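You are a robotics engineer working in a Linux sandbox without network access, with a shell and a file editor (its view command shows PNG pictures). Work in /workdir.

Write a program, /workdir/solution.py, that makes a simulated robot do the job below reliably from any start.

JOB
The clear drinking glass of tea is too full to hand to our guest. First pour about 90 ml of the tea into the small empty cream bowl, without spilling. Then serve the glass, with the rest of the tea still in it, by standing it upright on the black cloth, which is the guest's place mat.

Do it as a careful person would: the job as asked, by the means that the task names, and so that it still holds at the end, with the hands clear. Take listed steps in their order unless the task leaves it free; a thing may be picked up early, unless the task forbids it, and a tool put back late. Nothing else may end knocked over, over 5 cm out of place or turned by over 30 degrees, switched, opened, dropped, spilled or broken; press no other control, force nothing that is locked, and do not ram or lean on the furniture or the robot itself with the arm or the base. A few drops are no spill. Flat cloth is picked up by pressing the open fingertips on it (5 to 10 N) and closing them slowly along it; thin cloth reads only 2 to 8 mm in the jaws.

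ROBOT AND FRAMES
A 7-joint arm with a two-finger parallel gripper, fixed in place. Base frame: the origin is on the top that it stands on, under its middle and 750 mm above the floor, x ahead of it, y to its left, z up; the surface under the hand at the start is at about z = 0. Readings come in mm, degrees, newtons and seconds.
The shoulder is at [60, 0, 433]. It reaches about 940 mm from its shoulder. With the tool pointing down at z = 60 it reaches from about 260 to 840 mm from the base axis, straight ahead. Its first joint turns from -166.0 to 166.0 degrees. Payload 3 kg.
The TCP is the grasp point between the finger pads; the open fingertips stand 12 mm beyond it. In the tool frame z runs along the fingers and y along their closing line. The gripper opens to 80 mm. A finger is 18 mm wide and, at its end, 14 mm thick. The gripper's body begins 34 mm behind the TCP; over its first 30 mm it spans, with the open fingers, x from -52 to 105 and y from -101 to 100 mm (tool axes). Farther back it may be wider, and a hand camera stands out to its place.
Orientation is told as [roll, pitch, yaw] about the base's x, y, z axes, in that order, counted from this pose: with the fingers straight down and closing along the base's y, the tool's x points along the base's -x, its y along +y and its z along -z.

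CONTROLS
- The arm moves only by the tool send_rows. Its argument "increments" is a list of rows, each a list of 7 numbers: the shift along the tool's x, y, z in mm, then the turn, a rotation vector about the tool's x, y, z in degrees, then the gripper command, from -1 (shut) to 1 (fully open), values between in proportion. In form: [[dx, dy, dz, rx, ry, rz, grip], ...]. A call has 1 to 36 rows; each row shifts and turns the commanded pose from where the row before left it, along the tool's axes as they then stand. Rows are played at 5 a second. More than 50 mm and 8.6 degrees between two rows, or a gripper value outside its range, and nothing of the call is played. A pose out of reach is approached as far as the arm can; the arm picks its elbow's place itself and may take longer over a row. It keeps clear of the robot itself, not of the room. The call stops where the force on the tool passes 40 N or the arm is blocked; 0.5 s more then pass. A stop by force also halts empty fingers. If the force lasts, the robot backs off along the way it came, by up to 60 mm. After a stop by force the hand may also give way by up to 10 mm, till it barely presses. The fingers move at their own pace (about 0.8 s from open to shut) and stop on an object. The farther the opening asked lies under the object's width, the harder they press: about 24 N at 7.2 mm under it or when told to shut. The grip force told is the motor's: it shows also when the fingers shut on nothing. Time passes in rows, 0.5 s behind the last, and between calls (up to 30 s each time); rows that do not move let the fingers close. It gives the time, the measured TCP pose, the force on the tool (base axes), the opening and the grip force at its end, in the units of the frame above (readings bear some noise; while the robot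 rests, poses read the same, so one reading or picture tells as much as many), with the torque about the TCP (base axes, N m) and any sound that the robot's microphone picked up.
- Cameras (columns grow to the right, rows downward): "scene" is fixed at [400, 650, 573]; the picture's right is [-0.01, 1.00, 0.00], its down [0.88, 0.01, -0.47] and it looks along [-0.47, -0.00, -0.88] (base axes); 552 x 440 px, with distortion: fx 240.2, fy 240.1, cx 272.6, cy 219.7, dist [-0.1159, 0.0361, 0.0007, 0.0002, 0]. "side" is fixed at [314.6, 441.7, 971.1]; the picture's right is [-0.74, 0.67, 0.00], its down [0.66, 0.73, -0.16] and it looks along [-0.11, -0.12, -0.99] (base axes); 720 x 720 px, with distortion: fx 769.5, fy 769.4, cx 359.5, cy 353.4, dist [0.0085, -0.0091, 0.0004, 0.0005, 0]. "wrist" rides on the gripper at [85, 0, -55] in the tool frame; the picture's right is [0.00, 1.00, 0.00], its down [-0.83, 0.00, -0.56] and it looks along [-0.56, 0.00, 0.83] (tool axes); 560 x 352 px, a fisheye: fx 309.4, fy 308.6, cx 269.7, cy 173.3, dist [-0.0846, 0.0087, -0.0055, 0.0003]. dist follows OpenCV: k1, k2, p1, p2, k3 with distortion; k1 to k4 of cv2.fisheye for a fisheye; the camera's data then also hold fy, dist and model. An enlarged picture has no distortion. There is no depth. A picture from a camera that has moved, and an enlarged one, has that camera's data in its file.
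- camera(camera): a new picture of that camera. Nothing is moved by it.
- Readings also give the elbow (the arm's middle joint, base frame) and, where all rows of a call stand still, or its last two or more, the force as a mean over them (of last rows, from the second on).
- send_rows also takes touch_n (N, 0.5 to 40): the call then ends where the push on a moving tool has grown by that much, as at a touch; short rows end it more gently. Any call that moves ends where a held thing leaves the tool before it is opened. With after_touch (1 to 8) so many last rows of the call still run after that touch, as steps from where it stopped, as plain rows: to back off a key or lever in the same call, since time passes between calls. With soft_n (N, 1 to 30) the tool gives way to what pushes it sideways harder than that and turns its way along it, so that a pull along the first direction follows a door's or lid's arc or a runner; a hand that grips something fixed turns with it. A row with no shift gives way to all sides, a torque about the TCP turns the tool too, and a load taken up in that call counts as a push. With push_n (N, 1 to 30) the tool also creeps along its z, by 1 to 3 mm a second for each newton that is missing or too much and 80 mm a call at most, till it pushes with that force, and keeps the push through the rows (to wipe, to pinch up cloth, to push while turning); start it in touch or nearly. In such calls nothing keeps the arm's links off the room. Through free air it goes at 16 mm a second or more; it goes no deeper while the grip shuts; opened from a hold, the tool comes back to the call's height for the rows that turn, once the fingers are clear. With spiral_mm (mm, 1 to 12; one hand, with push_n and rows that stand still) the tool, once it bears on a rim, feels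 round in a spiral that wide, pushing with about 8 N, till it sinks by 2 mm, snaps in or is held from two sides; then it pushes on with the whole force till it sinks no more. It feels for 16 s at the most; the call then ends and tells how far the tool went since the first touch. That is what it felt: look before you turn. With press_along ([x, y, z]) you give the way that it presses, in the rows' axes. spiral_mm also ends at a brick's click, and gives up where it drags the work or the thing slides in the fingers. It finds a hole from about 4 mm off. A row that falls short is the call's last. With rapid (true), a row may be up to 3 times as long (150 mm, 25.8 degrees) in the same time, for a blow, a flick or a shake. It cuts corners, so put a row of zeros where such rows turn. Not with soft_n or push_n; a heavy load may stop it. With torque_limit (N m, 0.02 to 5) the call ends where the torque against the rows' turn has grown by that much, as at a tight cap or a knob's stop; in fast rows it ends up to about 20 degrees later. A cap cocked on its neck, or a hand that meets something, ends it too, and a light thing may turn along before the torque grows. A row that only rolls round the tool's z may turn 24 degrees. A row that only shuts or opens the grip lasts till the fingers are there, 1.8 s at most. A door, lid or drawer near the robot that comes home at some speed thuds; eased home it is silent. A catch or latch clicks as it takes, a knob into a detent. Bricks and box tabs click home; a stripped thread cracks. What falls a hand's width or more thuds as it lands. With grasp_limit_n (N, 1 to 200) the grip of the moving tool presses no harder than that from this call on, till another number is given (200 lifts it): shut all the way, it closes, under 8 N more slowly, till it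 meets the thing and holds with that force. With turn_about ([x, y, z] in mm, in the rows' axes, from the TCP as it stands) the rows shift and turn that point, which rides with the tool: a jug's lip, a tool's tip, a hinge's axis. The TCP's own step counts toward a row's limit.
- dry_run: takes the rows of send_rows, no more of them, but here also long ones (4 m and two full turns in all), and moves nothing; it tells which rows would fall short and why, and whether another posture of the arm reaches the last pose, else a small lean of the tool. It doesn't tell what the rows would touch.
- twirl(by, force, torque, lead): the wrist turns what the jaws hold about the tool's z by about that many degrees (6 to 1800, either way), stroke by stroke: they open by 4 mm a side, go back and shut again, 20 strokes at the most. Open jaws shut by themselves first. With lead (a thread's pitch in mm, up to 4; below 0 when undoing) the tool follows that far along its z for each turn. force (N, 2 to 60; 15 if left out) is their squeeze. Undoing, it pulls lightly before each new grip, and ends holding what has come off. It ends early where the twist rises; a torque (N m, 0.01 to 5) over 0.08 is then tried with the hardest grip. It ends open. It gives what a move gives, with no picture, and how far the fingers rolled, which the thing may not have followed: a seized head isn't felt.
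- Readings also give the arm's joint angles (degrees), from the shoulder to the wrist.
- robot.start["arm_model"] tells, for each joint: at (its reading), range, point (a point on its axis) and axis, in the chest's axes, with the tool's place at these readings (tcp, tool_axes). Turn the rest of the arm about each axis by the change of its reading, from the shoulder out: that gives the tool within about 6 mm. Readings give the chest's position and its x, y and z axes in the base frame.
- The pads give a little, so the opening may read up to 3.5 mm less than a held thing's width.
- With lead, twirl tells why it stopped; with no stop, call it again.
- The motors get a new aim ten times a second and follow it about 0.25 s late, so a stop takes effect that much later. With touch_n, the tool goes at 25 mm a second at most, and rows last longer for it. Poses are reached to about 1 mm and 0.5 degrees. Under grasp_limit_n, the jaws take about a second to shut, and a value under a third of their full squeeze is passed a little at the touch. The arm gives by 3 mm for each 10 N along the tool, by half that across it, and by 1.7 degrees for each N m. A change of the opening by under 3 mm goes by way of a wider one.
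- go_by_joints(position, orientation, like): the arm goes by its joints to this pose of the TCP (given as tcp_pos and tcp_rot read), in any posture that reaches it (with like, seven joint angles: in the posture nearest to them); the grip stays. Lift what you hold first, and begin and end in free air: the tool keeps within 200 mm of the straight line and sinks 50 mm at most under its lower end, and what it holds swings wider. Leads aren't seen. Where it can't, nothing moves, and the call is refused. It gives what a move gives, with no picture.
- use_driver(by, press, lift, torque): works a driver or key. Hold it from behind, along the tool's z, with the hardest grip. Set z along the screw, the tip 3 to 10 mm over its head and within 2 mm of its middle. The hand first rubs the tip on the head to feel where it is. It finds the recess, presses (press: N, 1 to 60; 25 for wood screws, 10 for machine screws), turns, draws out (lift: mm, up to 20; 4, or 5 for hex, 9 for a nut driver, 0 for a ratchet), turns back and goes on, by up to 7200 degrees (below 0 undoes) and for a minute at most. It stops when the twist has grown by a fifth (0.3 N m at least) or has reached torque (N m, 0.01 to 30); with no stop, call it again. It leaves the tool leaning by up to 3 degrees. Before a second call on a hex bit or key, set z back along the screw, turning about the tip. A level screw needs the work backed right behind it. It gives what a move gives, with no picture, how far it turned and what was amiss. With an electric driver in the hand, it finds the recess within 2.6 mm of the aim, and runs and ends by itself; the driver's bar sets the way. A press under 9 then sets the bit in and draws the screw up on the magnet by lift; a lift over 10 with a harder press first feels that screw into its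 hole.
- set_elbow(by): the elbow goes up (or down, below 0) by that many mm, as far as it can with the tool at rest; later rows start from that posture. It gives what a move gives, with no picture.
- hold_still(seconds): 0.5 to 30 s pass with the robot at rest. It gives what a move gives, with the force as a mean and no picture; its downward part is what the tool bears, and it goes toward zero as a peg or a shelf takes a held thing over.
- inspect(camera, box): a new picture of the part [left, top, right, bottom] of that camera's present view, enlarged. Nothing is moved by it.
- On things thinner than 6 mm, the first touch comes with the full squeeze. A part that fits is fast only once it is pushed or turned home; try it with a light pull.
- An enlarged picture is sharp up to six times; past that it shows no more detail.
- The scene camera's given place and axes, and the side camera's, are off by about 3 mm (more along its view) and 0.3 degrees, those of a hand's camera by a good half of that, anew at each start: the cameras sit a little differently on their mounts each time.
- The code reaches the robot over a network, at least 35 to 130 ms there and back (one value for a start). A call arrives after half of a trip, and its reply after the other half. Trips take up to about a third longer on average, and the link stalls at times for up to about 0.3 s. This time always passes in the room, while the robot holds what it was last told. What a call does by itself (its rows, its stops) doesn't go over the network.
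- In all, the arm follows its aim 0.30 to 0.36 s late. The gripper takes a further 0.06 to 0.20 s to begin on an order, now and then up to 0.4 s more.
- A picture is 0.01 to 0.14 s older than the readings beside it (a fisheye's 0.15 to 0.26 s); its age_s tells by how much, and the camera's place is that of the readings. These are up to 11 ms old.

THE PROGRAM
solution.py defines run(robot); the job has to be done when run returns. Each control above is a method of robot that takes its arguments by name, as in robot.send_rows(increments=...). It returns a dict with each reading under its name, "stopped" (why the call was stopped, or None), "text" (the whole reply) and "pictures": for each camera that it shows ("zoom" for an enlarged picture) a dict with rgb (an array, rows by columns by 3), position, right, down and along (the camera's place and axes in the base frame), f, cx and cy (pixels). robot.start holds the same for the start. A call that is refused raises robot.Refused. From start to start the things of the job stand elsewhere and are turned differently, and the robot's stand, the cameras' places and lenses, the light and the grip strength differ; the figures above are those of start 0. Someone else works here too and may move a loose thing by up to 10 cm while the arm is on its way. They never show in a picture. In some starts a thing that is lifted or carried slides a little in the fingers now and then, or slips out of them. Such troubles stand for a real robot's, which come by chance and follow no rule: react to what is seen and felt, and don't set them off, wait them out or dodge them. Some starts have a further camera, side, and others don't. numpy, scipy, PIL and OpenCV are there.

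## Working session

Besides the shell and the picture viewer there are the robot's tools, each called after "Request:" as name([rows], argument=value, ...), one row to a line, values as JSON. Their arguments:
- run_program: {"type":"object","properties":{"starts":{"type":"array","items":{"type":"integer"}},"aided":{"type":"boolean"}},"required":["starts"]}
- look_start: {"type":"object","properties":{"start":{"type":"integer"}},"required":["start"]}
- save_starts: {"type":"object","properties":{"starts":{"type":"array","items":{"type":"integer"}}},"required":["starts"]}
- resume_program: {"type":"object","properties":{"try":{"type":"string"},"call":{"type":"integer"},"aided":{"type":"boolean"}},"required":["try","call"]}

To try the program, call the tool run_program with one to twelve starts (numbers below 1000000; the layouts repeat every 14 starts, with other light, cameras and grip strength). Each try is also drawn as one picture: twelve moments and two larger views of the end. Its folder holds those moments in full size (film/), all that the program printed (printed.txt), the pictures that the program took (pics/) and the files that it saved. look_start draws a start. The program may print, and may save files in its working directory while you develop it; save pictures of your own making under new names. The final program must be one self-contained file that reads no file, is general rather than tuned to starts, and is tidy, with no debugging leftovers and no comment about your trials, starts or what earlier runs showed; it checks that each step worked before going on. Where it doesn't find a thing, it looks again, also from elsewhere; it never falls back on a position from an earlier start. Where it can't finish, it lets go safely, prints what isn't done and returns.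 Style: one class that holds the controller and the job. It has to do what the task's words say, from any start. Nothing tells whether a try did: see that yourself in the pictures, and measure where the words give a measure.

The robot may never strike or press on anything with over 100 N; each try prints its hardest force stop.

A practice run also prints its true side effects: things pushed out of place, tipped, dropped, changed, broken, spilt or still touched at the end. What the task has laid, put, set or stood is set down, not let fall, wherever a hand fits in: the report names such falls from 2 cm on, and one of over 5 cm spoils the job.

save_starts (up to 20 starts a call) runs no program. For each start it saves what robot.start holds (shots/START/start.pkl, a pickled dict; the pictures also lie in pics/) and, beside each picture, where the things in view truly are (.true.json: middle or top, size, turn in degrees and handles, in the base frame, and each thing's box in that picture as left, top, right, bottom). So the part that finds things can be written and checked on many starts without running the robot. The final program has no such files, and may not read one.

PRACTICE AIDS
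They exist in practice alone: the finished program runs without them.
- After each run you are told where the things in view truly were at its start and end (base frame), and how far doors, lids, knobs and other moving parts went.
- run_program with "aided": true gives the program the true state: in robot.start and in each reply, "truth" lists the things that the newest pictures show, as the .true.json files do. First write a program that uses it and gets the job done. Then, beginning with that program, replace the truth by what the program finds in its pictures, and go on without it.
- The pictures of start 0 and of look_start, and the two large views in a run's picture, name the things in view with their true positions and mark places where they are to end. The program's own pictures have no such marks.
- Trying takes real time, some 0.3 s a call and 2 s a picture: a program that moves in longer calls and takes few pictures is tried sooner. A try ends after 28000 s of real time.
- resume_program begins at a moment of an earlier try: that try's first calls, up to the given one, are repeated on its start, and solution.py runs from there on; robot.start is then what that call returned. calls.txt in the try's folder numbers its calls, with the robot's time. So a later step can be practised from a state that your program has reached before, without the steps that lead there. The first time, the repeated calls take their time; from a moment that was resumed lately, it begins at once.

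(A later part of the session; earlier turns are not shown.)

```bash
cd /workdir; cat src/g_job.py; cat dev/wrap.py; cat dev/build.sh
```

```text
    # ------------------------------------------------------------------ finding

    def placed(self, camera, picture):
        """The picture, with the hand's camera put where it was measured to sit on the hand."""
        if camera != "wrist":
            return picture
        position, axes = self.pose()
        return dict(picture, riding=True, position=position + axes @ self.mount)

    def look(self, camera):
        return self.placed(camera, self.robot.camera(camera=camera)["pictures"][camera])

    def close_up(self, camera, picture, place, radius, height):
        """An enlarged picture of the column with this radius and height at a place."""
        pixels = self.project(picture, self.circles(self.at_height(place, np.array([0.0, height])), UP, radius))
        pixels = pixels[self.inside(picture, pixels, 0.0)]
        box = [int(edge) for edge in (*pixels.min(0), *(pixels.max(0) + 1))]
        return self.placed(camera, self.robot.inspect(camera=camera, box=box)["pictures"]["zoom"])

    def measure(self, thing, camera, picture, near):
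        """The place of the standing glass or the bowl from a close-up near a place; None if that doesn't show it."""
        if thing == "glass":
            outline = self.circles(self.at_height(near, self.GLASS_RIM_HEIGHT), UP, self.GLASS_RADIUS)
            fit, height, wanted = self.fit_glass, self.GLASS_HEIGHT, 0.3
        else:
            outline = self.bowl_outline(picture, near)
            fit, height, wanted = self.fit_bowl, self.BOWL_HEIGHT, 0.65
        if self.in_sight(picture, outline).mean() < 0.7:
            return None
        place, quality = fit(self.close_up(camera, picture, near, 75.0, height), near, 25)
        return place[:2] if quality > wanted else None

    def look_for(self, *things):
        """Bring the map up to date with all cameras, and give the places of those of the things that they show."""
        pictures = {camera: self.look(camera) for camera in self.cameras}
        hints = self.survey(pictures)
        places = {}
        for thing in things:
            for near, camera in self.likely_places(getattr(self, thing), hints[thing]):
                place = self.measure(thing, camera, pictures[camera], near)
                if place is not None:
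                    places[thing] = place
                    break
        return places

    def likely_places(self, last_seen, hints):
        """Where and with which camera to look closer: where a thing was last seen, round there, then within reach."""
        ranked = []
        for score, near, camera in hints:
            if last_seen is not None and np.linalg.norm(near - last_seen) < 150:
                score += 0.5
            if score > 0.45 and 200 < np.linalg.norm(near - self.shoulder[:2]) < 1000:
                ranked.append((score, near, camera))
        ranked.sort(key=lambda hint: -hint[0])
        first = [] if last_seen is None else [(last_seen, camera) for camera in self.cameras]
        return first + [(near, camera) for _, near, camera in ranked[:8]]

    def find_things(self):
        """Find the glass, the bowl and the cloth, looking down on the desk from one side after another."""
        places = self.look_for("glass", "bowl")
        if self.enough_poured():
            places.setdefault("bowl", self.bowl)
        toward = self.bearing(np.mean(list(places.values()), axis=0) if places else self.aim[0])
        for bearing in toward + np.array([0, -35, 35, -70, 70]):
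            place = self.at_height(self.shoulder + 400 * self.ahead(bearing), 400.0)
            try:
                self.swing_to(self.stance(place, bearing + 180, 90), [bearing, 0, 0, 130, 0, 50, 0])
            except self.robot.Refused:
                continue
            places.update(self.look_for("glass", "bowl"))
            if len(places) == 2 and self.cloth() is not None:
                self.glass, self.bowl = places["glass"], places["bowl"]
                return
        missing = [thing for thing in ("glass", "bowl") if thing not in places] or ["cloth"]
        raise RuntimeError(f"no {' and no '.join(missing)} is to be seen standing on the desk")

    # ------------------------------------------------------------------ handling the glass

    def move(self, goal, speed=150.0, **options):
        stopped = self.glide(goal, speed, **options)
        if stopped:
            raise RuntimeError(f"the hand was {stopped}")

    def check_hold(self):
        """Make sure that the glass is still in the hand, and see how it sits. Gives the hand camera's picture."""
        if self.now["width"] < 2 * self.GLASS_FOOT_RADIUS - 5:
            raise RuntimeError("the glass is not in the fingers")
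        picture = self.look("wrist")
        hold, quality = self.fit_hold(picture)
        if quality > 0.4:
            self.hold = hold
        return picture

    def check_firm(self):
        """Make sure that the glass has not slid so far in the fingers that it should be gripped anew."""
        down, outward, swing = self.slide()
        if down > 20 or outward > 10 or abs(swing) > 14 or self.now["width"] > self.gripped_width + 2.5:
            raise RuntimeError("the glass has slid too far in the fingers")

    def carry(self, goal, speed=150.0, **options):
        self.move(goal, speed, **options)
        return self.check_hold()

    def read_level(self, picture):
        level, quality = self.fit_level(picture)
        self.level = level if quality > 0.2 else None

    def take_glass(self):
        """Bring the fingers round the glass, following it by eye, grip it and lift it."""
        heading, posture = self.plan_posture()
        self.swing_to(self.aloft(self.glass, heading), posture)
        picture = self.look("wrist")
        mount, quality = self.fit_mount(picture)
        if quality > max(self.mount_quality, 0.6):
            self.mount, self.mount_quality = mount, quality
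        place = self.measure("glass", "wrist", self.placed("wrist", picture), self.glass)
        if place is None:
            raise RuntimeError("the glass is no longer where it was seen")
        self.glass, self.grasp_heading = place, heading

        feel = {"touch_n": 3.0}
        for back, height, span, speed, options in ((self.STAND_OFF, self.PEEK_HEIGHT, 8, 150, {}),
                                                   (self.STAND_OFF, self.GRASP_HEIGHT, 3, 40, feel),
                                                   (30.0, self.GRASP_HEIGHT, 3, 25, feel)):
            self.move(self.beside(self.glass, heading, back, height), speed, **options)
            place, quality = self.fit_glass(self.look("wrist"), self.glass, span)
            if quality < 0.28:
                raise RuntimeError("the glass is no longer where it was seen")
            self.glass = place[:2]
        self.glide(self.beside(self.glass, heading, self.GRASP_DEPTH, self.GRASP_HEIGHT), 25, **feel)
        if (self.glass - self.pose()[0][:2]) @ self.ahead(heading)[:2] > self.GRASP_DEPTH + 5:
            raise RuntimeError("the fingers met something before they were round the glass")

        self.set_grip(-1.0)
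        self.holding, self.gripped_width = True, self.now["width"]
        self.read_level(self.check_hold())
        self.carry(self.carrying(self.glass, heading), 50)
        self.check_firm()

    def put_down(self, place, heading):
        """Stand the glass at a place, let go when the desk bears it, and take the hand away."""
        self.carry(self.carrying(place, heading))
        self.carry(self.standing(place, heading, 22.0), 40, touch_n=4.0)
        lowest = self.standing(place, heading, 0.0)
        lowest[2] = self.GRASP_HEIGHT - 7
        self.glide(lowest, 12, touch_n=2.0)
        self.glass = place
        self.withdraw()

    def withdraw(self):
        """Open the hand, draw it back from the glass at the height of its narrow part, and raise it."""
        if self.grip < 1:
            self.set_grip(1.0)
        *position, heading, dip = self.aimed()
        height = position[2]
        if self.holding:
            height = min(height, max(self.held_rim(self.hold)[0][2] - 25, self.GRASP_HEIGHT))
        self.holding, self.hold = False, self.good_hold()
        if height < self.HOVER_HEIGHT - 20:
            self.glide(self.beside(position, heading, 6.0, height, dip), 40)
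            self.glide(self.beside(position, heading, 50.0, height, dip), 40)
            self.glide(self.aloft(position, heading))

    def let_go(self):
        """After a setback: stand a held glass back where it was taken from, and bring the hand into free air."""
        try:
            if self.holding and self.now["width"] > 2 * self.GLASS_FOOT_RADIUS - 5:
                here = self.aimed()
                here[2] = max(here[2], self.carrying(self.glass, self.grasp_heading)[2])
                self.glide(here, 60)
                self.put_down(self.glass, self.grasp_heading)
            else:
                self.holding = False
                self.withdraw()
        except (RuntimeError, self.robot.Refused) as setback:
            print(f"Setback while letting go: {setback}.")

    # ------------------------------------------------------------------ the job

    def enough_poured(self):
        return self.poured > self.PORTION - self.SHORTFALL

    def gauge(self):
        """How much tea the held glass has in it: by its level where the weight bears that out, else by the weight."""
        by_weight = (self.load(10) - self.GLASS_WEIGHT) / self.WEIGHT_PER_ML
        if self.level is not None and abs(self.millilitres(self.level) - by_weight) < 18:
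            return self.millilitres(self.level)
        return by_weight

    def bring_to_bowl(self):
        """Bring the glass's lip low over the bowl, following the bowl by eye. Gives the heading for the pour."""
        for _ in range(3):
            cost, heading, _ = self.plan_pour(self.joints(), self.aimed(), self.clutter_distance())
            if cost >= self.BARRED:
                raise RuntimeError("the bowl cannot be reached with this grip")
            place, quality = self.fit_bowl(self.carry(self.over_bowl(heading)), self.bowl, 20)
            if quality > 0.75:
                self.bowl = place
                self.check_firm()
                picture = self.carry(self.pouring(heading, self.look_tilt, back=10), 60)
                place, quality = self.fit_bowl(picture, self.bowl, 8)
                if quality > 0.55 and np.linalg.norm(place - self.bowl) < 6:
                    self.check_firm()
                    return heading
                self.carry(self.over_bowl(heading), 60)
            places = self.look_for("bowl")
            if not places:
                break
            self.bowl = places["bowl"]
        raise RuntimeError("the bowl is no longer where it was seen")

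    def tip(self, heading, tea, amount):
        """Tip the glass with so much tea in it briskly about its lip and back, so that about that amount runs out."""
        peak = self.brim_tilt(tea - amount) + self.OVERTILT * amount / self.PORTION
        rising = np.append(self.look_tilt, np.arange(peak, self.look_tilt, -self.TILT_STEP)[::-1])
        self.move(self.pouring(heading, self.look_tilt), 30)
        self.tipped = True
        stopped = self.play(self.pouring(heading, np.concatenate([rising, [peak], rising[::-1]])))
        if stopped:
            self.play(self.pouring(heading, np.linspace(self.aimed()[4] + self.hold[3], self.look_tilt, 8)[1:]))
        self.move(self.over_bowl(heading), 100)

    def pour(self):
        """Pour the portion into the bowl, and pour again where the glass shows that too little has run out."""
        for _ in range(3):
            tea = self.gauge()
            if self.tea_at_first is None:
                self.tea_at_first = tea
            self.poured = self.tea_at_first - tea
            if self.enough_poured():
                return
            self.check_firm()
            self.look_tilt = min(self.look_tilt, self.brim_tilt(tea) - 10)
            heading = self.bring_to_bowl()
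            self.tip(heading, tea, self.PORTION - self.poured)
            self.read_level(self.carry(self.carrying(self.bowl, heading), 100))
        raise RuntimeError("too little tea runs into the bowl")

    def serve(self):
        """Stand the glass on a free part of the cloth, and see that it stands there."""
        self.look_for()
        cost, spot, heading = self.plan_serving(self.joints(), self.aimed(), self.clutter_distance())
        if cost >= self.BARRED:
            raise RuntimeError("the cloth cannot be reached with this grip")
        self.put_down(spot, heading)
        places = self.look_for("glass")
        if not (places and self.on_cloth(places["glass"])):
            raise RuntimeError("the glass is not seen standing on the cloth")

    def do_job(self):
        for _ in range(self.TRIES):
            try:
                self.find_things()
                if not (self.enough_poured() and self.on_cloth(self.glass)):
                    self.take_glass()
                    self.pour()
                    self.serve()
                print(f"Done: about {self.poured:.0f} ml are in the bowl, and the glass stands on the cloth.")
                return
            except (RuntimeError, self.robot.Refused) as setback:
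                print(f"Setback: {setback}.")
                self.let_go()
        print(f"Not done: {self.poured:.0f} of {self.PORTION:.0f} ml are poured, and the glass is not served.")


def run(robot):
    TeaServer(robot).do_job()


import pickle, time, sys, functools
_LOG=open('log.txt','w',buffering=1)
def say(*a): print(*a,file=_LOG)
class LogRobot:
    def __init__(s,robot):
        s.r=robot; s.start=robot.start; s.Refused=robot.Refused; s.t0=time.time(); s.log=[]; s.last=robot.start; s.truth={}; s.n=0; s.job=None
        s.take(robot.start,'start')
    def take(s,r,nm):
        for t in r.get('truth') or []:
            old=s.truth.get(t['name'])
            if old and 'centre' in t and 'glass' not in t['name'] and np.abs(np.array(old['centre'])-t['centre']).max()>2: say('   MOVED',t['name'],old['centre'],t['centre'])
            s.truth[t['name']]=t
        for k,p in (r.get('pictures') or {}).items():
            s.log.append(dict(name=f'{s.n}_{nm}_{k}',call=s.n,pic=p,state={a:b for a,b in s.last.items() if a not in('pictures','truth')},truth={k:v for k,v in s.truth.items() if k.startswith(('brush','work'))},
               mount=None if s.job is None else s.job.mount,hold=None if s.job is None else s.job.hold,holding=s.job is not None and s.job.holding))
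    def dump(s): pickle.dump(s.log,open('log.pkl','wb'))
    def __getattr__(s,name):
        def f(**kw):
            s.n+=1
            try: r=getattr(s.r,name)(**kw)
            except s.r.Refused as e: say('   REFUSED',name,e); raise
            if 'tcp_pos' in r:
                s.last=r
                extra=[l for l in r['text'].split('\n') if l and not l.startswith('stopped') and l.split(':')[0] not in('t','tcp_pos','tcp_rot','wrist_force','moment','width','grip_force','joint angles','elbow','chest position','chest axes','mean force',"joints allow a turn about the tool's z of")]
                say(f"[{s.n} {time.time()-s.t0:.0f}s] {name[:5]}{len(kw.get('increments',[])) or ''} t{r['t']}",(r['stopped'] or '')[:60],np.round(r['tcp_pos'],1).tolist(),'q',np.round(r['joint angles']).astype(int).tolist(),'F',r.get('mean force') or r['wrist_force'],'w',r['width'],r['grip_force'],extra or '')
            s.take(r,kw.get('camera','') if name=='inspect' else ''); return r
        return f
def _fmt(v):
    if isinstance(v,(tuple,list)): return '('+', '.join(_fmt(x) for x in v)+')'
    if isinstance(v,dict): return '{'+', '.join(f'{k}:{_fmt(x)}' for k,x in v.items())+'}'
    if isinstance(v,np.ndarray): return str(np.round(v,1).tolist())
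    if isinstance(v,(float,np.floating)): return f'{v:.2f}'
    return str(v)
def _trace(name):
    fn=getattr(TeaServer,name)
    def f(s,*a,**k):
        out=fn(s,*a,**k); T=s.robot.truth; extra=''
        g=T.get('brush water glass'); b=T.get('brush bowl')
        if g and name=='fit_glass': extra=f" err {_fmt(out[0][:2]-np.array(g['centre'][:2]))}"
        if b and name=='fit_bowl': extra=f" err {_fmt(out[0][:2]-np.array(b['centre'][:2]))}"
        if g and name=='fit_hold':
            rim,ax=s.held_rim(out[0]); extra=f" err {_fmt((rim-44.6*ax-np.array(g['centre']))@s.pose()[1])} tilt {np.degrees(np.arccos(ax[2])):.1f} true {g['tilt']}"
        if name=='fit_level': extra=f' ml {s.millilitres(out[0]):.1f}'
        if name=='load': extra=f' ml {(out-s.GLASS_WEIGHT)/s.WEIGHT_PER_ML:.1f}'
        if name in('plan_pour','plan_serving') and not s.holding: return out
        say(f'    #{s.robot.n} {name}',*[x for x in a if isinstance(x,str)],'->',_fmt(out),extra); return out
    setattr(TeaServer,name,f)
for _n in('fit_glass','fit_bowl','fit_hold','fit_level','fit_mount','look_for','plan_posture','plan_pour','plan_serving','gauge','load','on_cloth','brim_tilt'): _trace(_n)
_print=print
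def print(*a,**k):
    _print(*a,**k)
    if 'file' not in k: _print('PRINT',*a,file=_LOG)
NOSIDE=False
def run(robot):
    r=LogRobot(robot)
    try:
        t=TeaServer(r); r.job=t
        if NOSIDE: t.cameras=[c for c in t.cameras if c!='side']
        t.do_job()
    finally: r.dump()
#!/bin/bash
cd /workdir; cat src/[a-g]*.py "$@" > solution.py; python -m pyflakes solution.py 2>/dev/null | head; python -c "import ast;ast.parse(open('/workdir/solution.py').read())"
```

```bash
cd /workdir; cat src/c_see.py src/d_fit.py
```

```text
    # ------------------------------------------------------------------ pictures

    @staticmethod
    def project(picture, points):
        """Pixel places of points; points out of the camera's field are put far outside the picture."""
        offset = np.asarray(points, float) - picture["position"]
        x, y, z = (offset @ picture[axis] for axis in ("right", "down", "along"))
        k = picture.get("dist")
        spread = np.hypot(x, y) + 1e-9
        angle = np.arctan2(spread, z)
        if picture.get("model") == "fisheye":
            scale = angle * (1 + sum(k[i] * angle ** (2 * i + 2) for i in range(4))) / spread
            u, v = x * scale, y * scale
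        else:
            u, v = x / np.maximum(z, 1e-3), y / np.maximum(z, 1e-3)
            if k is not None:
                r2 = np.minimum(u * u + v * v, 9.0)
                scale = 1 + k[0] * r2 + k[1] * r2 ** 2 + k[4] * r2 ** 3
                u, v = (u * scale + 2 * k[2] * u * v + k[3] * (r2 + 2 * u * u),
                        v * scale + 2 * k[3] * u * v + k[2] * (r2 + 2 * v * v))
        pixels = np.stack([picture["f"] * u + picture["cx"], picture.get("fy", picture["f"]) * v + picture["cy"]], -1)
        return np.where((angle < 1.0)[..., None], pixels, -1e4)

    @staticmethod
    def inside(picture, pixels, margin=1.0):
        last = np.array(picture["rgb"].shape[1::-1]) - 1
        return ((pixels >= margin) & (pixels <= last - margin)).all(-1)

    @staticmethod
    def sample(image, pixels):
        pixels = pixels.astype(np.float32)
        return cv2.remap(image, pixels[..., 0], pixels[..., 1], cv2.INTER_LINEAR, borderMode=cv2.BORDER_REPLICATE)

    @staticmethod
    def tones(picture, blur):
        """Per pixel, in logarithms: brightness, red over green and green over blue."""
        log = np.log(cv2.GaussianBlur(picture["rgb"].astype(np.float32), (0, 0), blur) + 4)
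        return np.dstack([log.mean(-1), log[..., 0] - log[..., 1], log[..., 1] - log[..., 2]])

    def in_sight(self, picture, points):
        """Which points the picture shows, unhidden by the arm and by the glass in its hand."""
        seen = self.inside(picture, self.project(picture, points))
        rays = self.unit(points[seen] - picture["position"])
        clear = np.ones(len(rays), bool)
        centres, radii = self.balls(self.joints())
        upper_arm = np.linspace(self.at_height(self.shoulder, 100.0), self.shoulder, 4)[:-1]
        upper_arm = np.vstack([upper_arm, np.linspace(self.shoulder, centres[:2].mean(0), 5)])
        centres, radii = np.vstack([centres, upper_arm]), np.append(radii, np.full(len(upper_arm), 80.0))
        if picture.get("riding"):
            position, axes = self.pose()
            pads = [(0, y, z) for y in (-48, 48) for z in (5, -10)] + [(0, y, -26) for y in (-62, 62)]
            centres, radii = position + np.array(pads) @ axes.T, np.full(len(pads), 13.0)
            clear &= rays @ axes[:, 2] > -0.38 * (rays @ axes[:, 0])
        for centre, radius in zip(centres - picture["position"], radii):
            distance = np.linalg.norm(centre)
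            if distance > radius + 10:
                clear &= rays @ centre < np.sqrt(distance ** 2 - radius ** 2)
        if self.holding:
            clear &= self.past_glass(picture, points[seen], *self.held_rim(self.hold), 2.0)
        seen[seen] = clear
        return seen

    def past_glass(self, picture, points, rim, axis, margin):
        """Which points the camera sees past a glass with this rim and axis, and not through it."""
        rays = self.unit(points - picture["position"])
        clear = np.ones(rays.shape[:-1], bool)
        for drop in np.linspace(0, self.GLASS_HEIGHT, 7):
            centre = rim - drop * axis - picture["position"]
            crossing = rays * ((centre @ axis) / np.minimum(rays @ axis, -1e-3))[..., None]
            clear &= np.linalg.norm(crossing - centre, axis=-1) > self.GLASS_RADIUS + margin
        return clear

    def from_above(self, picture, heights):
        """The picture laid onto the map at each height: tones relative to the desk's wood, and where they are valid."""
        tones = self.tones(picture, 0.8)
        reach = np.linalg.norm(self.cells - self.shoulder[:2], axis=-1)
        layers, wood = [], None
        for height in heights:
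            points = self.at_height(self.cells, height)
            layer = self.sample(tones, self.project(picture, points))
            seen = self.in_sight(picture, points) & (reach < self.MAP_REACH)
            if wood is None:
                brown = layer[seen & (layer[..., 1] > 0.1) & (layer[..., 2] > 0.15) & (layer[..., 0] > 3.3)]
                if len(brown) < 500:
                    return None
                warmth = brown[:, 1] + brown[:, 2]
                wood = np.median(brown[warmth >= np.median(warmth)], axis=0)
            layers.append((layer - wood, seen))
        return layers

    def disc(self, radius):
        ticks = np.arange(-int(radius / self.CELL), int(radius / self.CELL) + 1) * self.CELL
        return (np.hypot(*np.meshgrid(ticks, ticks)) <= radius).astype(np.uint8)

    def blobs(self, likeness, seen, radius, gap):
        """Round patches of the map that are like a thing while their surroundings are not: (score, place) pairs."""
        def total(values, size):
            return cv2.filter2D((values * seen).astype(np.float32), -1, self.disc(size).astype(np.float32))

        outer, inner = radius + gap + 20, radius + gap
        middle = total(likeness, radius) / np.maximum(total(1.0, radius), 0.75 * self.disc(radius).sum())
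        around = (total(likeness, outer) - total(likeness, inner)) / (total(1.0, outer) - total(1.0, inner) + 1)
        score = cv2.GaussianBlur(middle - 1.5 * around, (0, 0), 1.0)
        peaks = (score == ndimage.maximum_filter(score, 15)) & (score > 0.2)
        return list(zip(score[peaks], self.cells[peaks]))

    @staticmethod
    def like_cream(tones):
        light, red, green = np.moveaxis(tones, -1, 0)
        return (light > 0.05) & (red < -0.14) & (red > -0.36) & (green < -0.07) & (green > -0.33)

    @staticmethod
    def like_tea(tones):
        light, red, green = np.moveaxis(tones, -1, 0)
        return np.clip([(-light - 0.2) / 0.5, (red + 0.2) / 0.15, 0.5 + 2.5 * (red - green)], 0, 1).prod(0)

    def survey(self, pictures):
        """Update the ground map from fresh pictures, and list the places that look like the glass and the bowl."""
        wood, cloth = np.zeros((2,) + self.ground.shape, bool)
        views = np.zeros(self.ground.shape, int)
        hints = {"glass": [], "bowl": []}
        for name, picture in pictures.items():
            layers = self.from_above(picture, (0, 35, 50))
            if layers is None:
                continue
            (light, red, green), seen = np.moveaxis(layers[0][0], -1, 0), layers[0][1]
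            if self.glass is not None and not self.holding:
                rim = self.at_height(self.glass, self.GLASS_RIM_HEIGHT)
                seen &= self.past_glass(picture, self.at_height(self.cells, 0.0), rim, UP, 10.0)
            wood |= seen & (np.abs(red) < 0.15) & (np.abs(green) < 0.2) & (light > -0.9) & (light < 0.6)
            cloth |= seen & (red < -0.17) & (green < -0.27) & (light < -0.1)
            views += seen

            tones, seen = layers[1]
            bowl = self.like_cream(tones)
            if self.tipped:
                bowl = np.maximum(bowl, self.like_tea(tones))
            hints["bowl"] += [(score, place, name) for score, place in self.blobs(bowl, seen, 40, 25)]

            tones, seen = layers[2]
            hints["glass"] += [(score, place, name) for score, place in self.blobs(self.like_tea(tones), seen, 28, 32)]

        self.ground[(views > 1) | ((views > 0) & (self.ground == self.UNSEEN))] = self.THING
        self.ground[cloth] = self.CLOTH
        self.ground[wood] = self.WOOD
        return hints

    def cloth(self):
        """The map's cells that belong to the place mat: the largest broad black patch beside the robot's stand."""
        low, high = self.PLATE[0, :2] - 15, self.PLATE[1, :2] + 15
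        stand = ((self.cells > low) & (self.cells < high)).all(-1)
        black = ((self.ground == self.CLOTH) & ~stand).astype(np.uint8)
        black = cv2.morphologyEx(black, cv2.MORPH_CLOSE, self.disc(7.5))
        labels, count = ndimage.label(cv2.morphologyEx(black, cv2.MORPH_OPEN, self.disc(60)))
        if count == 0:
            return None
        core = labels == 1 + np.argmax(np.bincount(labels.ravel())[1:])
        if core.sum() * self.CELL ** 2 < 30000:
            return None
        return (cv2.dilate(core.astype(np.uint8), self.disc(50)) & black).astype(bool)

    def on_cloth(self, place):
        """Whether a glass at this place stands on the mat with all of its foot."""
        cloth = self.cloth()
        if cloth is None:
            return False
        outline = cv2.convexHull(self.cells[cloth].astype(np.float32))
        return cv2.pointPolygonTest(outline, (float(place[0]), float(place[1])), True) > self.GLASS_FOOT_RADIUS + 5

    # ------------------------------------------------------------------ measuring

    def circles(self, centres, axes, radii, count=64):
        """Points round a stack of circles, anticlockwise as seen from the tips of their axes."""
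        first = self.unit(np.cross(axes, [1.0, 0.0, 0.0]))
        second = np.cross(axes, first)
        angles = np.linspace(0, 2 * np.pi, count, endpoint=False)[:, None]
        spokes = np.cos(angles) * first[..., None, :] + np.sin(angles) * second[..., None, :]
        return centres[..., None, :] + spokes * np.asarray(radii)[..., None, None]

    def along_outline(self, picture, image, outlines, shifts):
        """The image's values along a stack of outlines, at each of the given shifts outward (in pixels)."""
        pixels = self.project(picture, outlines)
        tangent = self.unit(np.roll(pixels, -1, -2) - np.roll(pixels, 1, -2))
        outward = np.stack([-tangent[..., 1], tangent[..., 0]], -1)
        return [self.sample(image, pixels + shift * outward) for shift in shifts]

    @staticmethod
    def grid(spans, steps):
        ticks = [np.arange(-round(span / step), round(span / step) + 1) * step for span, step in zip(spans, steps)]
        return np.stack(np.meshgrid(*ticks, indexing="ij"), -1).reshape(-1, len(ticks))

    def search(self, score, start, spans, steps):
        """Where round the start score(stack, slack) is highest, and that score. Slack is the search's coarseness."""
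        steps = np.array(steps, float)
        stack = start + self.grid(spans, steps)
        scores = np.concatenate([score(part, 1.0) for part in np.array_split(stack, len(stack) // 4000 + 1)])
        results = []
        for _ in range(3):
            best = stack[scores.argmax()]
            scores[(np.abs(stack - best) < 2.5 * steps).all(-1)] = -np.inf
            for share in (0.5, 0.25, 0.25, 0.1, 0.04):
                near = best + self.grid(2 * steps * share, steps * share)
                values = score(near, share if share > 0.3 else 0.0)
                best = near[values.argmax()]
            results.append((best, values.max()))
        return max(results, key=lambda result: result[1])

    def rim_score(self, picture, distance, step):
        """A score for stacks of outlines: how much of each runs along a thin dark line like the glass's rim."""
        scale = picture["f"] / distance
        light = self.tones(picture, max(0.6, 0.25 * scale))[..., 0]
        kernel = cv2.getStructuringElement(cv2.MORPH_ELLIPSE, (2 * int(2 * scale + 1) + 1,) * 2)
        line = np.tanh(cv2.morphologyEx(light, cv2.MORPH_BLACKHAT, kernel) / 0.3)
        images = {slack: cv2.GaussianBlur(line, (0, 0), max(0.6, scale * (0.3 + 0.5 * step * slack)))
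                  for slack in (0.0, 0.5, 1.0)}

        def score(outlines, slack):
            gap = scale * (2.5 + step * slack)
            inner, on, outer = self.along_outline(picture, images[slack], outlines, (-gap, 0, gap))
            shown = self.inside(picture, self.project(picture, outlines), 2.5 * scale)
            return np.where(shown, on - 0.35 * (inner + outer), 0.35 - 0.15 * slack).mean(-1)

        return score

    def edge_score(self, picture, likeness, distance, step):
        """A score for stacks of outlines: for how much of each the likeness ends just there."""
        scale = picture["f"] / distance
        images = {slack: cv2.GaussianBlur(likeness.astype(np.float32), (0, 0), max(0.6, scale * (0.4 + 0.5 * step * slack)))
                  for slack in (0.0, 0.5, 1.0)}

        def score(outlines, slack):
            gap = scale * (1.0 + 0.5 * step * slack)
            inner, outer = self.along_outline(picture, images[slack], outlines, (-gap, gap))
            return inner - outer

        return score

    def rims(self, picture, middles, axes):
        """The dark line of the glass's rim as this picture would show it, for a stack of poses of the glass."""
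        toward = picture["position"] - middles
        skew = np.radians(self.RIM_SKEW) * self.unit(toward - axes * (toward * axes).sum(-1, keepdims=True))
        return self.circles(middles, self.unit(axes + skew), self.GLASS_RIM_RADIUS)

    def fit_glass(self, picture, near, span):
        """The place of a standing glass within the span round a place, and how well its rim is seen there."""
        step = max(1.5, span / 20)
        middle = self.at_height(near, self.GLASS_RIM_HEIGHT)
        rim = self.rim_score(picture, np.linalg.norm(middle - picture["position"]), step)

        def score(middles, slack):
            return rim(self.rims(picture, middles, UP), slack) - 0.002 * (middles[:, 2] - middle[2]) ** 2

        return self.search(score, middle, (span, span, 2), (step, step, 2))

    def fit_hold(self, picture):
        """How the glass sits in the fingers, and how well its rim is seen there.

        The rim's dark line finds it; the bead's outer edge, and its inner edge in front of the tea, then fix it.
        """
        light, red, _ = np.moveaxis(self.tones(picture, 0.3), -1, 0)
        line = self.rim_score(picture, 90.0, 2.0)
        outer_edge = self.edge_score(picture, -light, 280.0, 0.5)
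        onward = self.circles(np.zeros(3), self.pose()[1][:, 0], 1.0) @ self.pose()[1][:, 2]

        def rough(holds, slack):
            return line(self.rims(picture, *self.held_rim(holds)), slack)

        def fine(holds, slack):
            ring = self.circles(*self.held_rim(holds), self.GLASS_RIM_RADIUS)
            tangent = np.roll(ring, -1, -2) - np.roll(ring, 1, -2)
            bead = self.BEAD_RADIUS * self.unit(np.cross(tangent, picture["position"] - ring))
            return np.tanh(outer_edge(ring + bead, slack) / 0.2)[:, onward > -0.6].mean(-1)

        hold, _ = self.search(rough, self.good_hold() + [-20, 0, 8, 0], (28, 0, 20, 21), (2, 1, 2, 3))
        hold, quality = self.search(fine, hold, (3, 0.5, 3, 6), (0.5, 0.5, 0.5, 1))
        return hold + [0, 0, 0, self.BEAD_SKEW], quality

    def fit_level(self, picture):
        """The tea's level in the held, upright glass, and how well its far edge is seen there."""
        light, red, _ = np.moveaxis(self.tones(picture, 0.6), -1, 0)
        edge = self.edge_score(picture, red - 0.5 * light, 120.0, 0.5)
        rim, axis = self.held_rim(self.hold)
        far = self.circles(np.zeros(3), UP, 1.0) @ self.pose()[1][:, 2] > 0.2

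        def score(levels, slack):
            middles = rim + (levels - self.GLASS_RIM_HEIGHT) * axis
            return np.tanh(edge(self.circles(middles, UP, self.bore(levels[:, 0])), slack) / 0.5)[:, far].mean(-1)

        level, quality = self.search(score, np.array([50.0]), (32,), (0.5,))
        return level[0], quality

    def bowl_outline(self, picture, place):
        """The outline of a bowl at this place as the picture would show it: its far rim and its near foot."""
        rim = self.circles(self.at_height(place, self.BOWL_HEIGHT), UP, self.BOWL_RADIUS)
        foot = self.circles(self.at_height(place, 2.0), UP, self.BOWL_FOOT_RADIUS)
        wall = np.cross(np.roll(rim, -1, 0) - np.roll(rim, 1, 0), rim - foot)
        return np.where((wall * (picture["position"] - rim)).sum(-1, keepdims=True) > 0, foot, rim)

    def fit_bowl(self, picture, near, span):
        """The bowl's place within the span round a place, and how well its outline is seen there."""
        step = max(1.5, span / 20)
        light, red, _ = np.moveaxis(self.tones(picture, 0.6), -1, 0)
        distance = np.linalg.norm(self.at_height(near, self.BOWL_HEIGHT) - picture["position"])
        edge = self.edge_score(picture, light - 1.5 * red, distance, step)
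        outline = self.bowl_outline(picture, near) - self.at_height(near, 0.0)

        def score(places, slack):
            outlines = self.at_height(places, 0.0)[:, None] + outline
            seen = self.in_sight(picture, outlines)
            return (np.tanh(edge(outlines, slack) / 0.35) * seen).sum(-1) / np.maximum(seen.sum(-1), 0.3 * len(outline))

        return self.search(score, near[:2], (span, span), (step, step))

    def fit_mount(self, picture):
        """The hand camera's true place in the tool frame, from the open fingers' outline, and how well that is seen."""
        corners = np.array(self.FINGER_OUTLINE)
        lengths = np.append(0, np.linalg.norm(np.diff(corners, axis=0), axis=-1).cumsum())
        finger = np.stack([np.interp(np.arange(0, lengths[-1], 1.0), lengths, column) for column in corners.T], -1)
        position, axes = self.pose()
        outline = position + np.vstack([finger[::-1], finger * [1, -1, 1]]) @ axes.T
        edge = self.edge_score(picture, self.tones(picture, 0.5)[..., 0], 130.0, 1.0)

        def score(shifts, slack):
            return np.tanh(edge(outline - (shifts @ axes.T)[:, None], slack) / 0.5).mean(-1)

        shift, quality = self.search(score, np.zeros(3), (7, 7, 7), (1, 1, 1))
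        return (picture["position"] - position) @ axes + shift, quality
```

```bash
cd /workdir; cat src/e_plan.py src/f_move.py; cat dev/sm.py dev/lg.py dev/mont.py; dev/build.sh dev/wrap.py
```

```text
    # ------------------------------------------------------------------ planning

    def clutter_distance(self):
        """For each cell of the map, the distance to things other than the glass, the bowl and the cloth."""
        clutter = self.ground != self.WOOD
        cloth = self.cloth()
        if cloth is not None:
            clutter &= ~cv2.dilate(cloth.astype(np.uint8), self.disc(10)).astype(bool)
        for place in (self.glass, self.bowl):
            clutter &= np.linalg.norm(self.cells - place[:2], axis=-1) > 75
        clutter = cv2.morphologyEx(clutter.astype(np.uint8), cv2.MORPH_OPEN, self.disc(10))
        return ndimage.distance_transform_edt(clutter == 0) * self.CELL

    def on_map(self, layer, places):
        index = np.rint((places[..., :2] - self.cells[0, 0]) / self.CELL).astype(int).clip(0, len(layer) - 1)
        return layer[index[..., 0], index[..., 1]]

    def trouble(self, joints, clutter):
        """A cost for postures near the joints' ends, the robot's own body and the things on the desk."""
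        centres, radii = self.balls(joints)

        def gap_to_column(distance, top):
            return (np.hypot(np.maximum(distance, 0), np.maximum(centres[..., 2] - top, 0)) - radii).min(-1)

        def gap_to_round(place, radius, top):
            return gap_to_column(np.linalg.norm(centres[..., :2] - place[:2], axis=-1) - radius, top)

        def near(gap, wanted):
            return np.maximum(1 - gap / wanted, 0) ** 2

        plate = (np.linalg.norm(centres - centres.clip(*self.PLATE), axis=-1) - radii).min(-1)
        fixed = np.min([plate, gap_to_round(np.array(self.POST), self.POST[2], 2000),
                        gap_to_round(self.shoulder, 85, self.shoulder[2])], axis=0)
        bowl = gap_to_round(self.bowl, self.BOWL_RADIUS, self.BOWL_HEIGHT)
        margin = np.minimum(joints - self.joint_range[:, 0], self.joint_range[:, 1] - joints)
        return (8 * near(fixed, 45) + 8 * near(bowl, 25) + 3 * near(gap_to_column(self.on_map(clutter, centres), 60), 20)
                + 2 * near(margin, 16).sum(-1) + self.BARRED * ((fixed < 0) | (bowl < 0)))

    def rehearse(self, joints, stances, clutter):
        """Follow a stack of paths in the arm's model: the postures on the way, and each path's worst cost."""
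        postures, worst = [], np.zeros(len(joints))
        for stance in stances:
            joints, miss = self.solve(joints, stance[:, :3], self.facing(stance[:, 3], stance[:, 4]), 6)
            worst = np.maximum(worst, self.trouble(joints, clutter) + 0.5 * miss + self.BARRED * (miss > 3))
            postures.append(joints)
        return np.array(postures), worst

    def through(self, *stances, steps=4):
        shares = np.arange(1, steps + 1) / steps
        return np.concatenate([self.between(first, last, shares) for first, last in zip(stances, stances[1:])])

    def beside(self, place, heading, back, height, dip=GRASP_DIP):
        """The stance with the TCP this far behind the axis of a glass at that place."""
        return self.stance(self.at_height(place, height) - back * self.ahead(heading), heading, dip)

    def aloft(self, place, heading):
        """The stance for looking down at a glass from free air."""
        return self.beside(place, heading, 140.0, self.HOVER_HEIGHT, 25.0)

    def standing(self, place, heading, clearance):
        """The stance that holds the glass with its foot this far over a place, as upright as the desk lets the hand."""
        foot, lean = self.held_point(self.GLASS_RIM_HEIGHT), self.hold[3]
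        dip = max(-lean, self.GRASP_DIP - 2 - np.clip(self.slide()[0], 0, 10))
        height = clearance + self.GLASS_FOOT_RADIUS * np.sin(np.radians(lean + dip))
        return self.stance(self.at_height(place, height) - self.facing(heading, dip) @ foot, heading, dip)

    def carrying(self, place, heading):
        return self.standing(place, heading, self.CLEARANCE)

    def pouring(self, heading, tilt, back=0.0, lift=0.0):
        """The stance that holds the glass at this tilt with its lip low over the bowl, or that far back and up."""
        lip, lean = self.held_point(0.0, self.GLASS_RADIUS), self.hold[3]
        heading, tilt = np.broadcast_arrays(np.asarray(heading, float), np.asarray(tilt, float))
        axes = self.facing(heading, tilt - lean)
        cos, sin = np.cos(np.radians(tilt)), np.sin(np.radians(tilt))
        wall_clear = (self.WALL_GAP + (self.BOWL_RADIUS - self.LIP_SHORT) * cos) / np.maximum(sin, 0.01)
        foot_clear = self.WALL_GAP + self.GLASS_HEIGHT * cos
        height = self.BOWL_HEIGHT + np.minimum(wall_clear, foot_clear) + lift
        place = self.at_height(self.bowl, height) - (self.LIP_SHORT + back) * self.ahead(heading)
        return self.stance(place - axes @ lip, heading, tilt - lean)

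    def over_bowl(self, heading):
        """The stance for looking at the bowl past the glass's lip, high enough to pass over the bowl."""
        return self.pouring(heading, self.look_tilt, back=45, lift=22)

    def plan_grasp(self, postures, clutter):
        """For each start posture its best way to the glass: cost, heading, posture aloft and posture when lifted."""
        swings = np.arange(-75, 76, 5.0)
        joints = np.repeat(postures, len(swings), axis=0)
        heading = self.bearing(self.glass) + np.tile(swings, len(postures))
        aloft = self.aloft(self.glass, heading)
        joints, _ = self.solve(joints, aloft[:, :3], self.facing(heading, aloft[:, 4]), 30)
        stops = [self.beside(self.glass, heading, back, height) for back, height in (
            (self.STAND_OFF, self.PEEK_HEIGHT), (self.STAND_OFF, self.GRASP_HEIGHT),
            (self.GRASP_DEPTH, self.GRASP_HEIGHT), (self.GRASP_DEPTH, self.GRASP_HEIGHT + self.CLEARANCE))]
        path, cost = self.rehearse(joints, self.through(aloft, *stops, steps=2), clutter)
        cost += 0.3 * (np.abs(np.tile(swings, len(postures))) / 60) ** 2
        best = cost.reshape(len(postures), -1).argmin(1) + np.arange(len(postures)) * len(swings)
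        return [(cost[i], heading[i], joints[i], path[-1, i]) for i in best]

    def plan_pour(self, joints, start, clutter):
        """The best heading for the pour: cost, heading and the posture afterwards."""
        swings = np.arange(-90, 91, 5.0)
        heading = self.bearing(self.bowl) + swings
        way = np.concatenate([self.through(start, self.over_bowl(heading), steps=10),
                              self.through(self.over_bowl(heading), self.pouring(heading, self.look_tilt), steps=2)])
        there, cost = self.rehearse(np.tile(joints, (len(swings), 1)), way, clutter)
        tilts = np.arange(self.look_tilt, 75, 6.0)
        tipping, tip_cost = self.rehearse(there[-1], [self.pouring(heading, tilt) for tilt in tilts], clutter)
        pace = np.abs(np.diff(tipping, axis=0)).max(axis=(0, 2)) / 6.0
        righting = self.through(self.over_bowl(heading), self.carrying(self.bowl, heading), steps=2)
        righted, right_cost = self.rehearse(there[-3], righting, clutter)
        foot = self.on_map(clutter, self.bowl[:2] - 90 * self.ahead(heading)[:, :2])
        cost = np.maximum(cost, right_cost) + tip_cost
        cost += 6 * np.maximum(pace - 1.6, 0) ** 2 + 3 * (foot < 45) + 0.3 * (swings / 60) ** 2
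        best = cost.argmin()
        return cost[best], heading[best], righted[-1, best]

    def plan_serving(self, joints, start, clutter):
        """The best spot on the cloth and heading for standing the glass down: cost, spot and heading."""
        cloth = self.cloth()
        if cloth is None:
            raise RuntimeError("the black cloth is not to be seen")
        free = cloth & (np.linalg.norm(self.cells - self.bowl[:2], axis=-1) > self.BOWL_RADIUS)
        room = ndimage.distance_transform_edt(free) * self.CELL
        middle = np.array(cv2.minAreaRect(self.cells[cloth].astype(np.float32))[0])
        spots = self.cells[::4, ::4][room[::4, ::4] >= min(75, room.max() - 15)]
        spots = spots[np.argsort(np.linalg.norm(spots - middle, axis=-1))[:20]]
        swings = np.tile(np.arange(-80, 81, 10.0), len(spots))
        spots = np.repeat(spots, len(swings) // len(spots), axis=0)
        heading = self.bearing(spots) + swings
        stops = [self.carrying(spots, heading), self.standing(spots, heading, 0.0),
                 self.beside(spots, heading, self.STAND_OFF, self.GRASP_HEIGHT), self.aloft(spots, heading)]
        way = np.concatenate([self.through(start, stops[0], steps=8), self.through(*stops, steps=2)])
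        _, cost = self.rehearse(np.tile(joints, (len(spots), 1)), way, clutter)
        cost += 0.5 * (np.linalg.norm(spots - middle, axis=-1) / 50) ** 2 + 0.3 * (swings / 60) ** 2
        best = cost.argmin()
        return cost[best], spots[best], heading[best]

    def plan_posture(self):
        """The posture, with the wrist turned over, and the heading from which the whole job goes best."""
        clutter = self.clutter_distance()
        bearing = self.bearing(self.glass)
        seeds = np.array([[bearing - 0.8 * elbow, 45, elbow, 115, wrist, 70, 0]
                          for wrist in (-140, 140) for elbow in (-40, -20, 0, 20, 40)], float)
        plans = []
        for cost, heading, aloft, lifted in self.plan_grasp(seeds, clutter):
            if cost < self.BARRED:
                pour_cost, pour_heading, poured = self.plan_pour(lifted, self.carrying(self.glass, heading), clutter)
                serve_cost = self.plan_serving(poured, self.carrying(self.bowl, pour_heading), clutter)[0]
                plans.append((cost + pour_cost + serve_cost, heading, aloft))
        if not plans:
            raise RuntimeError("the hand cannot get round the glass where it stands")
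        return min(plans, key=lambda plan: plan[0])[1:]

    # ------------------------------------------------------------------ moving

    def play(self, stances, **options):
        """Send the tool through the stances, one to a row. Tells why the call was stopped, if it was."""
        position, axes = self.aim
        rows = []
        for stance in stances:
            turned = self.facing(stance[3], stance[4])
            twist = Rotation.from_matrix(axes.T @ turned).as_rotvec(degrees=True)
            rows.append([float(value) for value in (*(stance[:3] - position) @ axes, *twist, self.grip)])
            position, axes = stance[:3], turned
        self.now = self.robot.send_rows(increments=rows, **options)
        self.aim = (position, axes)
        if self.now["stopped"]:
            self.aim = self.pose()
        return self.now["stopped"]

    def glide(self, goal, speed=150.0, **options):
        """Go to a stance, starting and ending gently. Tells why the move was stopped, if it was."""
        start = self.aimed()
        steps = np.diff(self.between(start, goal, np.linspace(0, 1, 9)), axis=0)
        length = np.linalg.norm(steps[:, :3], axis=-1).sum()
        angle = np.linalg.norm(steps[:, 3:], axis=-1).sum()
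        count = max(2, int(np.ceil(7.5 * max(length / speed, angle / 30.0))))
        legs = int(np.ceil(count / 36))
        shares = np.linspace(0, 1, int(np.ceil(count / legs)) + 1)[1:]
        for leg in range(legs):
            stopped = self.play(self.between(start, goal, (leg + shares ** 2 * (3 - 2 * shares)) / legs), **options)
            if stopped:
                return stopped
        return None

    def swing_to(self, stance, posture):
        """Go by the joints, through free air, to a stance in the posture nearest to the given one."""
        with warnings.catch_warnings():
            warnings.simplefilter("ignore")
            turn = Rotation.from_matrix(self.facing(stance[3], stance[4]) @ TOOL_DOWN).as_euler("xyz", degrees=True)
        self.now = self.robot.go_by_joints(position=stance[:3].tolist(), orientation=turn.tolist(),
                                           like=[float(angle) for angle in posture])
        self.aim = self.pose()
        if self.now["stopped"]:
            raise RuntimeError(f"the arm was stopped on its way ({self.now['stopped']})")

    def set_grip(self, grip):
        self.grip = grip
        self.play([self.aimed()])

    def load(self, seconds):
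        """The weight that the hand bears, as a mean over so many seconds."""
        self.now = self.robot.hold_still(seconds=seconds)
        return -self.now["mean force"][2]

import sys,glob,re
for f in sorted(glob.glob(f'/workdir/runs/{sys.argv[1]}*/log.txt')):
    L=open(f).read().split('\n'); out=[]; last=None; w=None; tip=False
    for i,l in enumerate(L):
        m=re.search(r'fit_hold -> \(\[(.*?)\], (.*?)\)(?:.*tilt (\S+) true (\S+))?',l)
        if m:
            last=[float(x) for x in m[1].split(',')]; tr=(m[3],m[4])
            if tip: out.append(f'after x{last[0]:.0f} z{last[2]:.0f} l{last[3]:.1f}'); tip=False
        if 'brim_tilt' in l and 'fit_bowl' in L[i-1]:
            t=[re.search(r' t(\S+)',x)[1] for x in L[i+1:i+4] if x.startswith('[')][:2]
            out.append(f'TIP x{last[0]:.0f} z{last[2]:.0f} l{last[3]:.1f} ({tr[0]}/{tr[1]}) b{l.split()[-1]} dt{float(t[-1])-float(t[0]):.1f}'); tip=True
        m=re.search(r'load -> .* ml (\S+)',l)
        if m: w=m[1]
        m=re.search(r'gauge -> (\S+)',l)
        if m: out.append(f'V{float(m[1]):.0f}/w{float(w):.0f}')
        if 'MOVED' in l or 'REFUSED' in l: out.append(l.strip()[:90])
        if l.startswith('PRINT'): out.append('<'+l[6:50]+'>')
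        m=re.search(r'plan_serving -> \((.*?),',l)
        if m: out.append('sc'+m[1])
    print(f.split('/')[-2],' | '.join(out))
from logs import *
def open2(f):
    L=pickle.load(open(f,'rb')); r=Rb(); r.start=dict(L[0]['state'],pictures={l['name'].split('_')[-1]:l['pic'] for l in L if l['call']==0}); t=TeaServer(r)
    return t,L
def at(t,l):
    t.now=l['state']; t.aim=t.pose()
    if l['mount'] is not None: t.mount=l['mount']; t.hold=l['hold']; t.holding=l['holding']
    cam=[c for c in('wrist','scene','side') if c in l['name']][0]
    return t.placed(cam,l['pic'])
import sys,pickle,cv2,numpy as np
run=sys.argv[1]; L=pickle.load(open(run+'/log.pkl','rb'))
names=sys.argv[2].split(',') if len(sys.argv)>2 and sys.argv[2]!='all' else [l['name'] for l in L]
H=int(sys.argv[3]) if len(sys.argv)>3 else 400
Wmax=int(sys.argv[4]) if len(sys.argv)>4 else 1700
rows=[[]];w=0
for l in L:
    if not any(l['name']==n or (n.endswith('*') and l['name'].startswith(n[:-1])) for n in names): continue
    im=l['pic']['rgb'][...,::-1]; k=H/im.shape[0]; im=cv2.resize(im,None,fx=k,fy=k,interpolation=cv2.INTER_AREA if k<1 else cv2.INTER_CUBIC)
    im=(255*(im/255.)**0.75).astype(np.uint8)
    cv2.putText(im,l['name'],(4,16),0,0.5,(0,255,255),1)
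    if w+im.shape[1]>Wmax: rows.append([]);w=0
    rows[-1].append(im[:H]);w+=im.shape[1]
rows=[np.hstack(r) for r in rows]; W=max(r.shape[1] for r in rows)
cv2.imwrite('dev/m.png',np.vstack([np.pad(r,((0,0),(0,W-r.shape[1]),(0,0))) for r in rows]))
```

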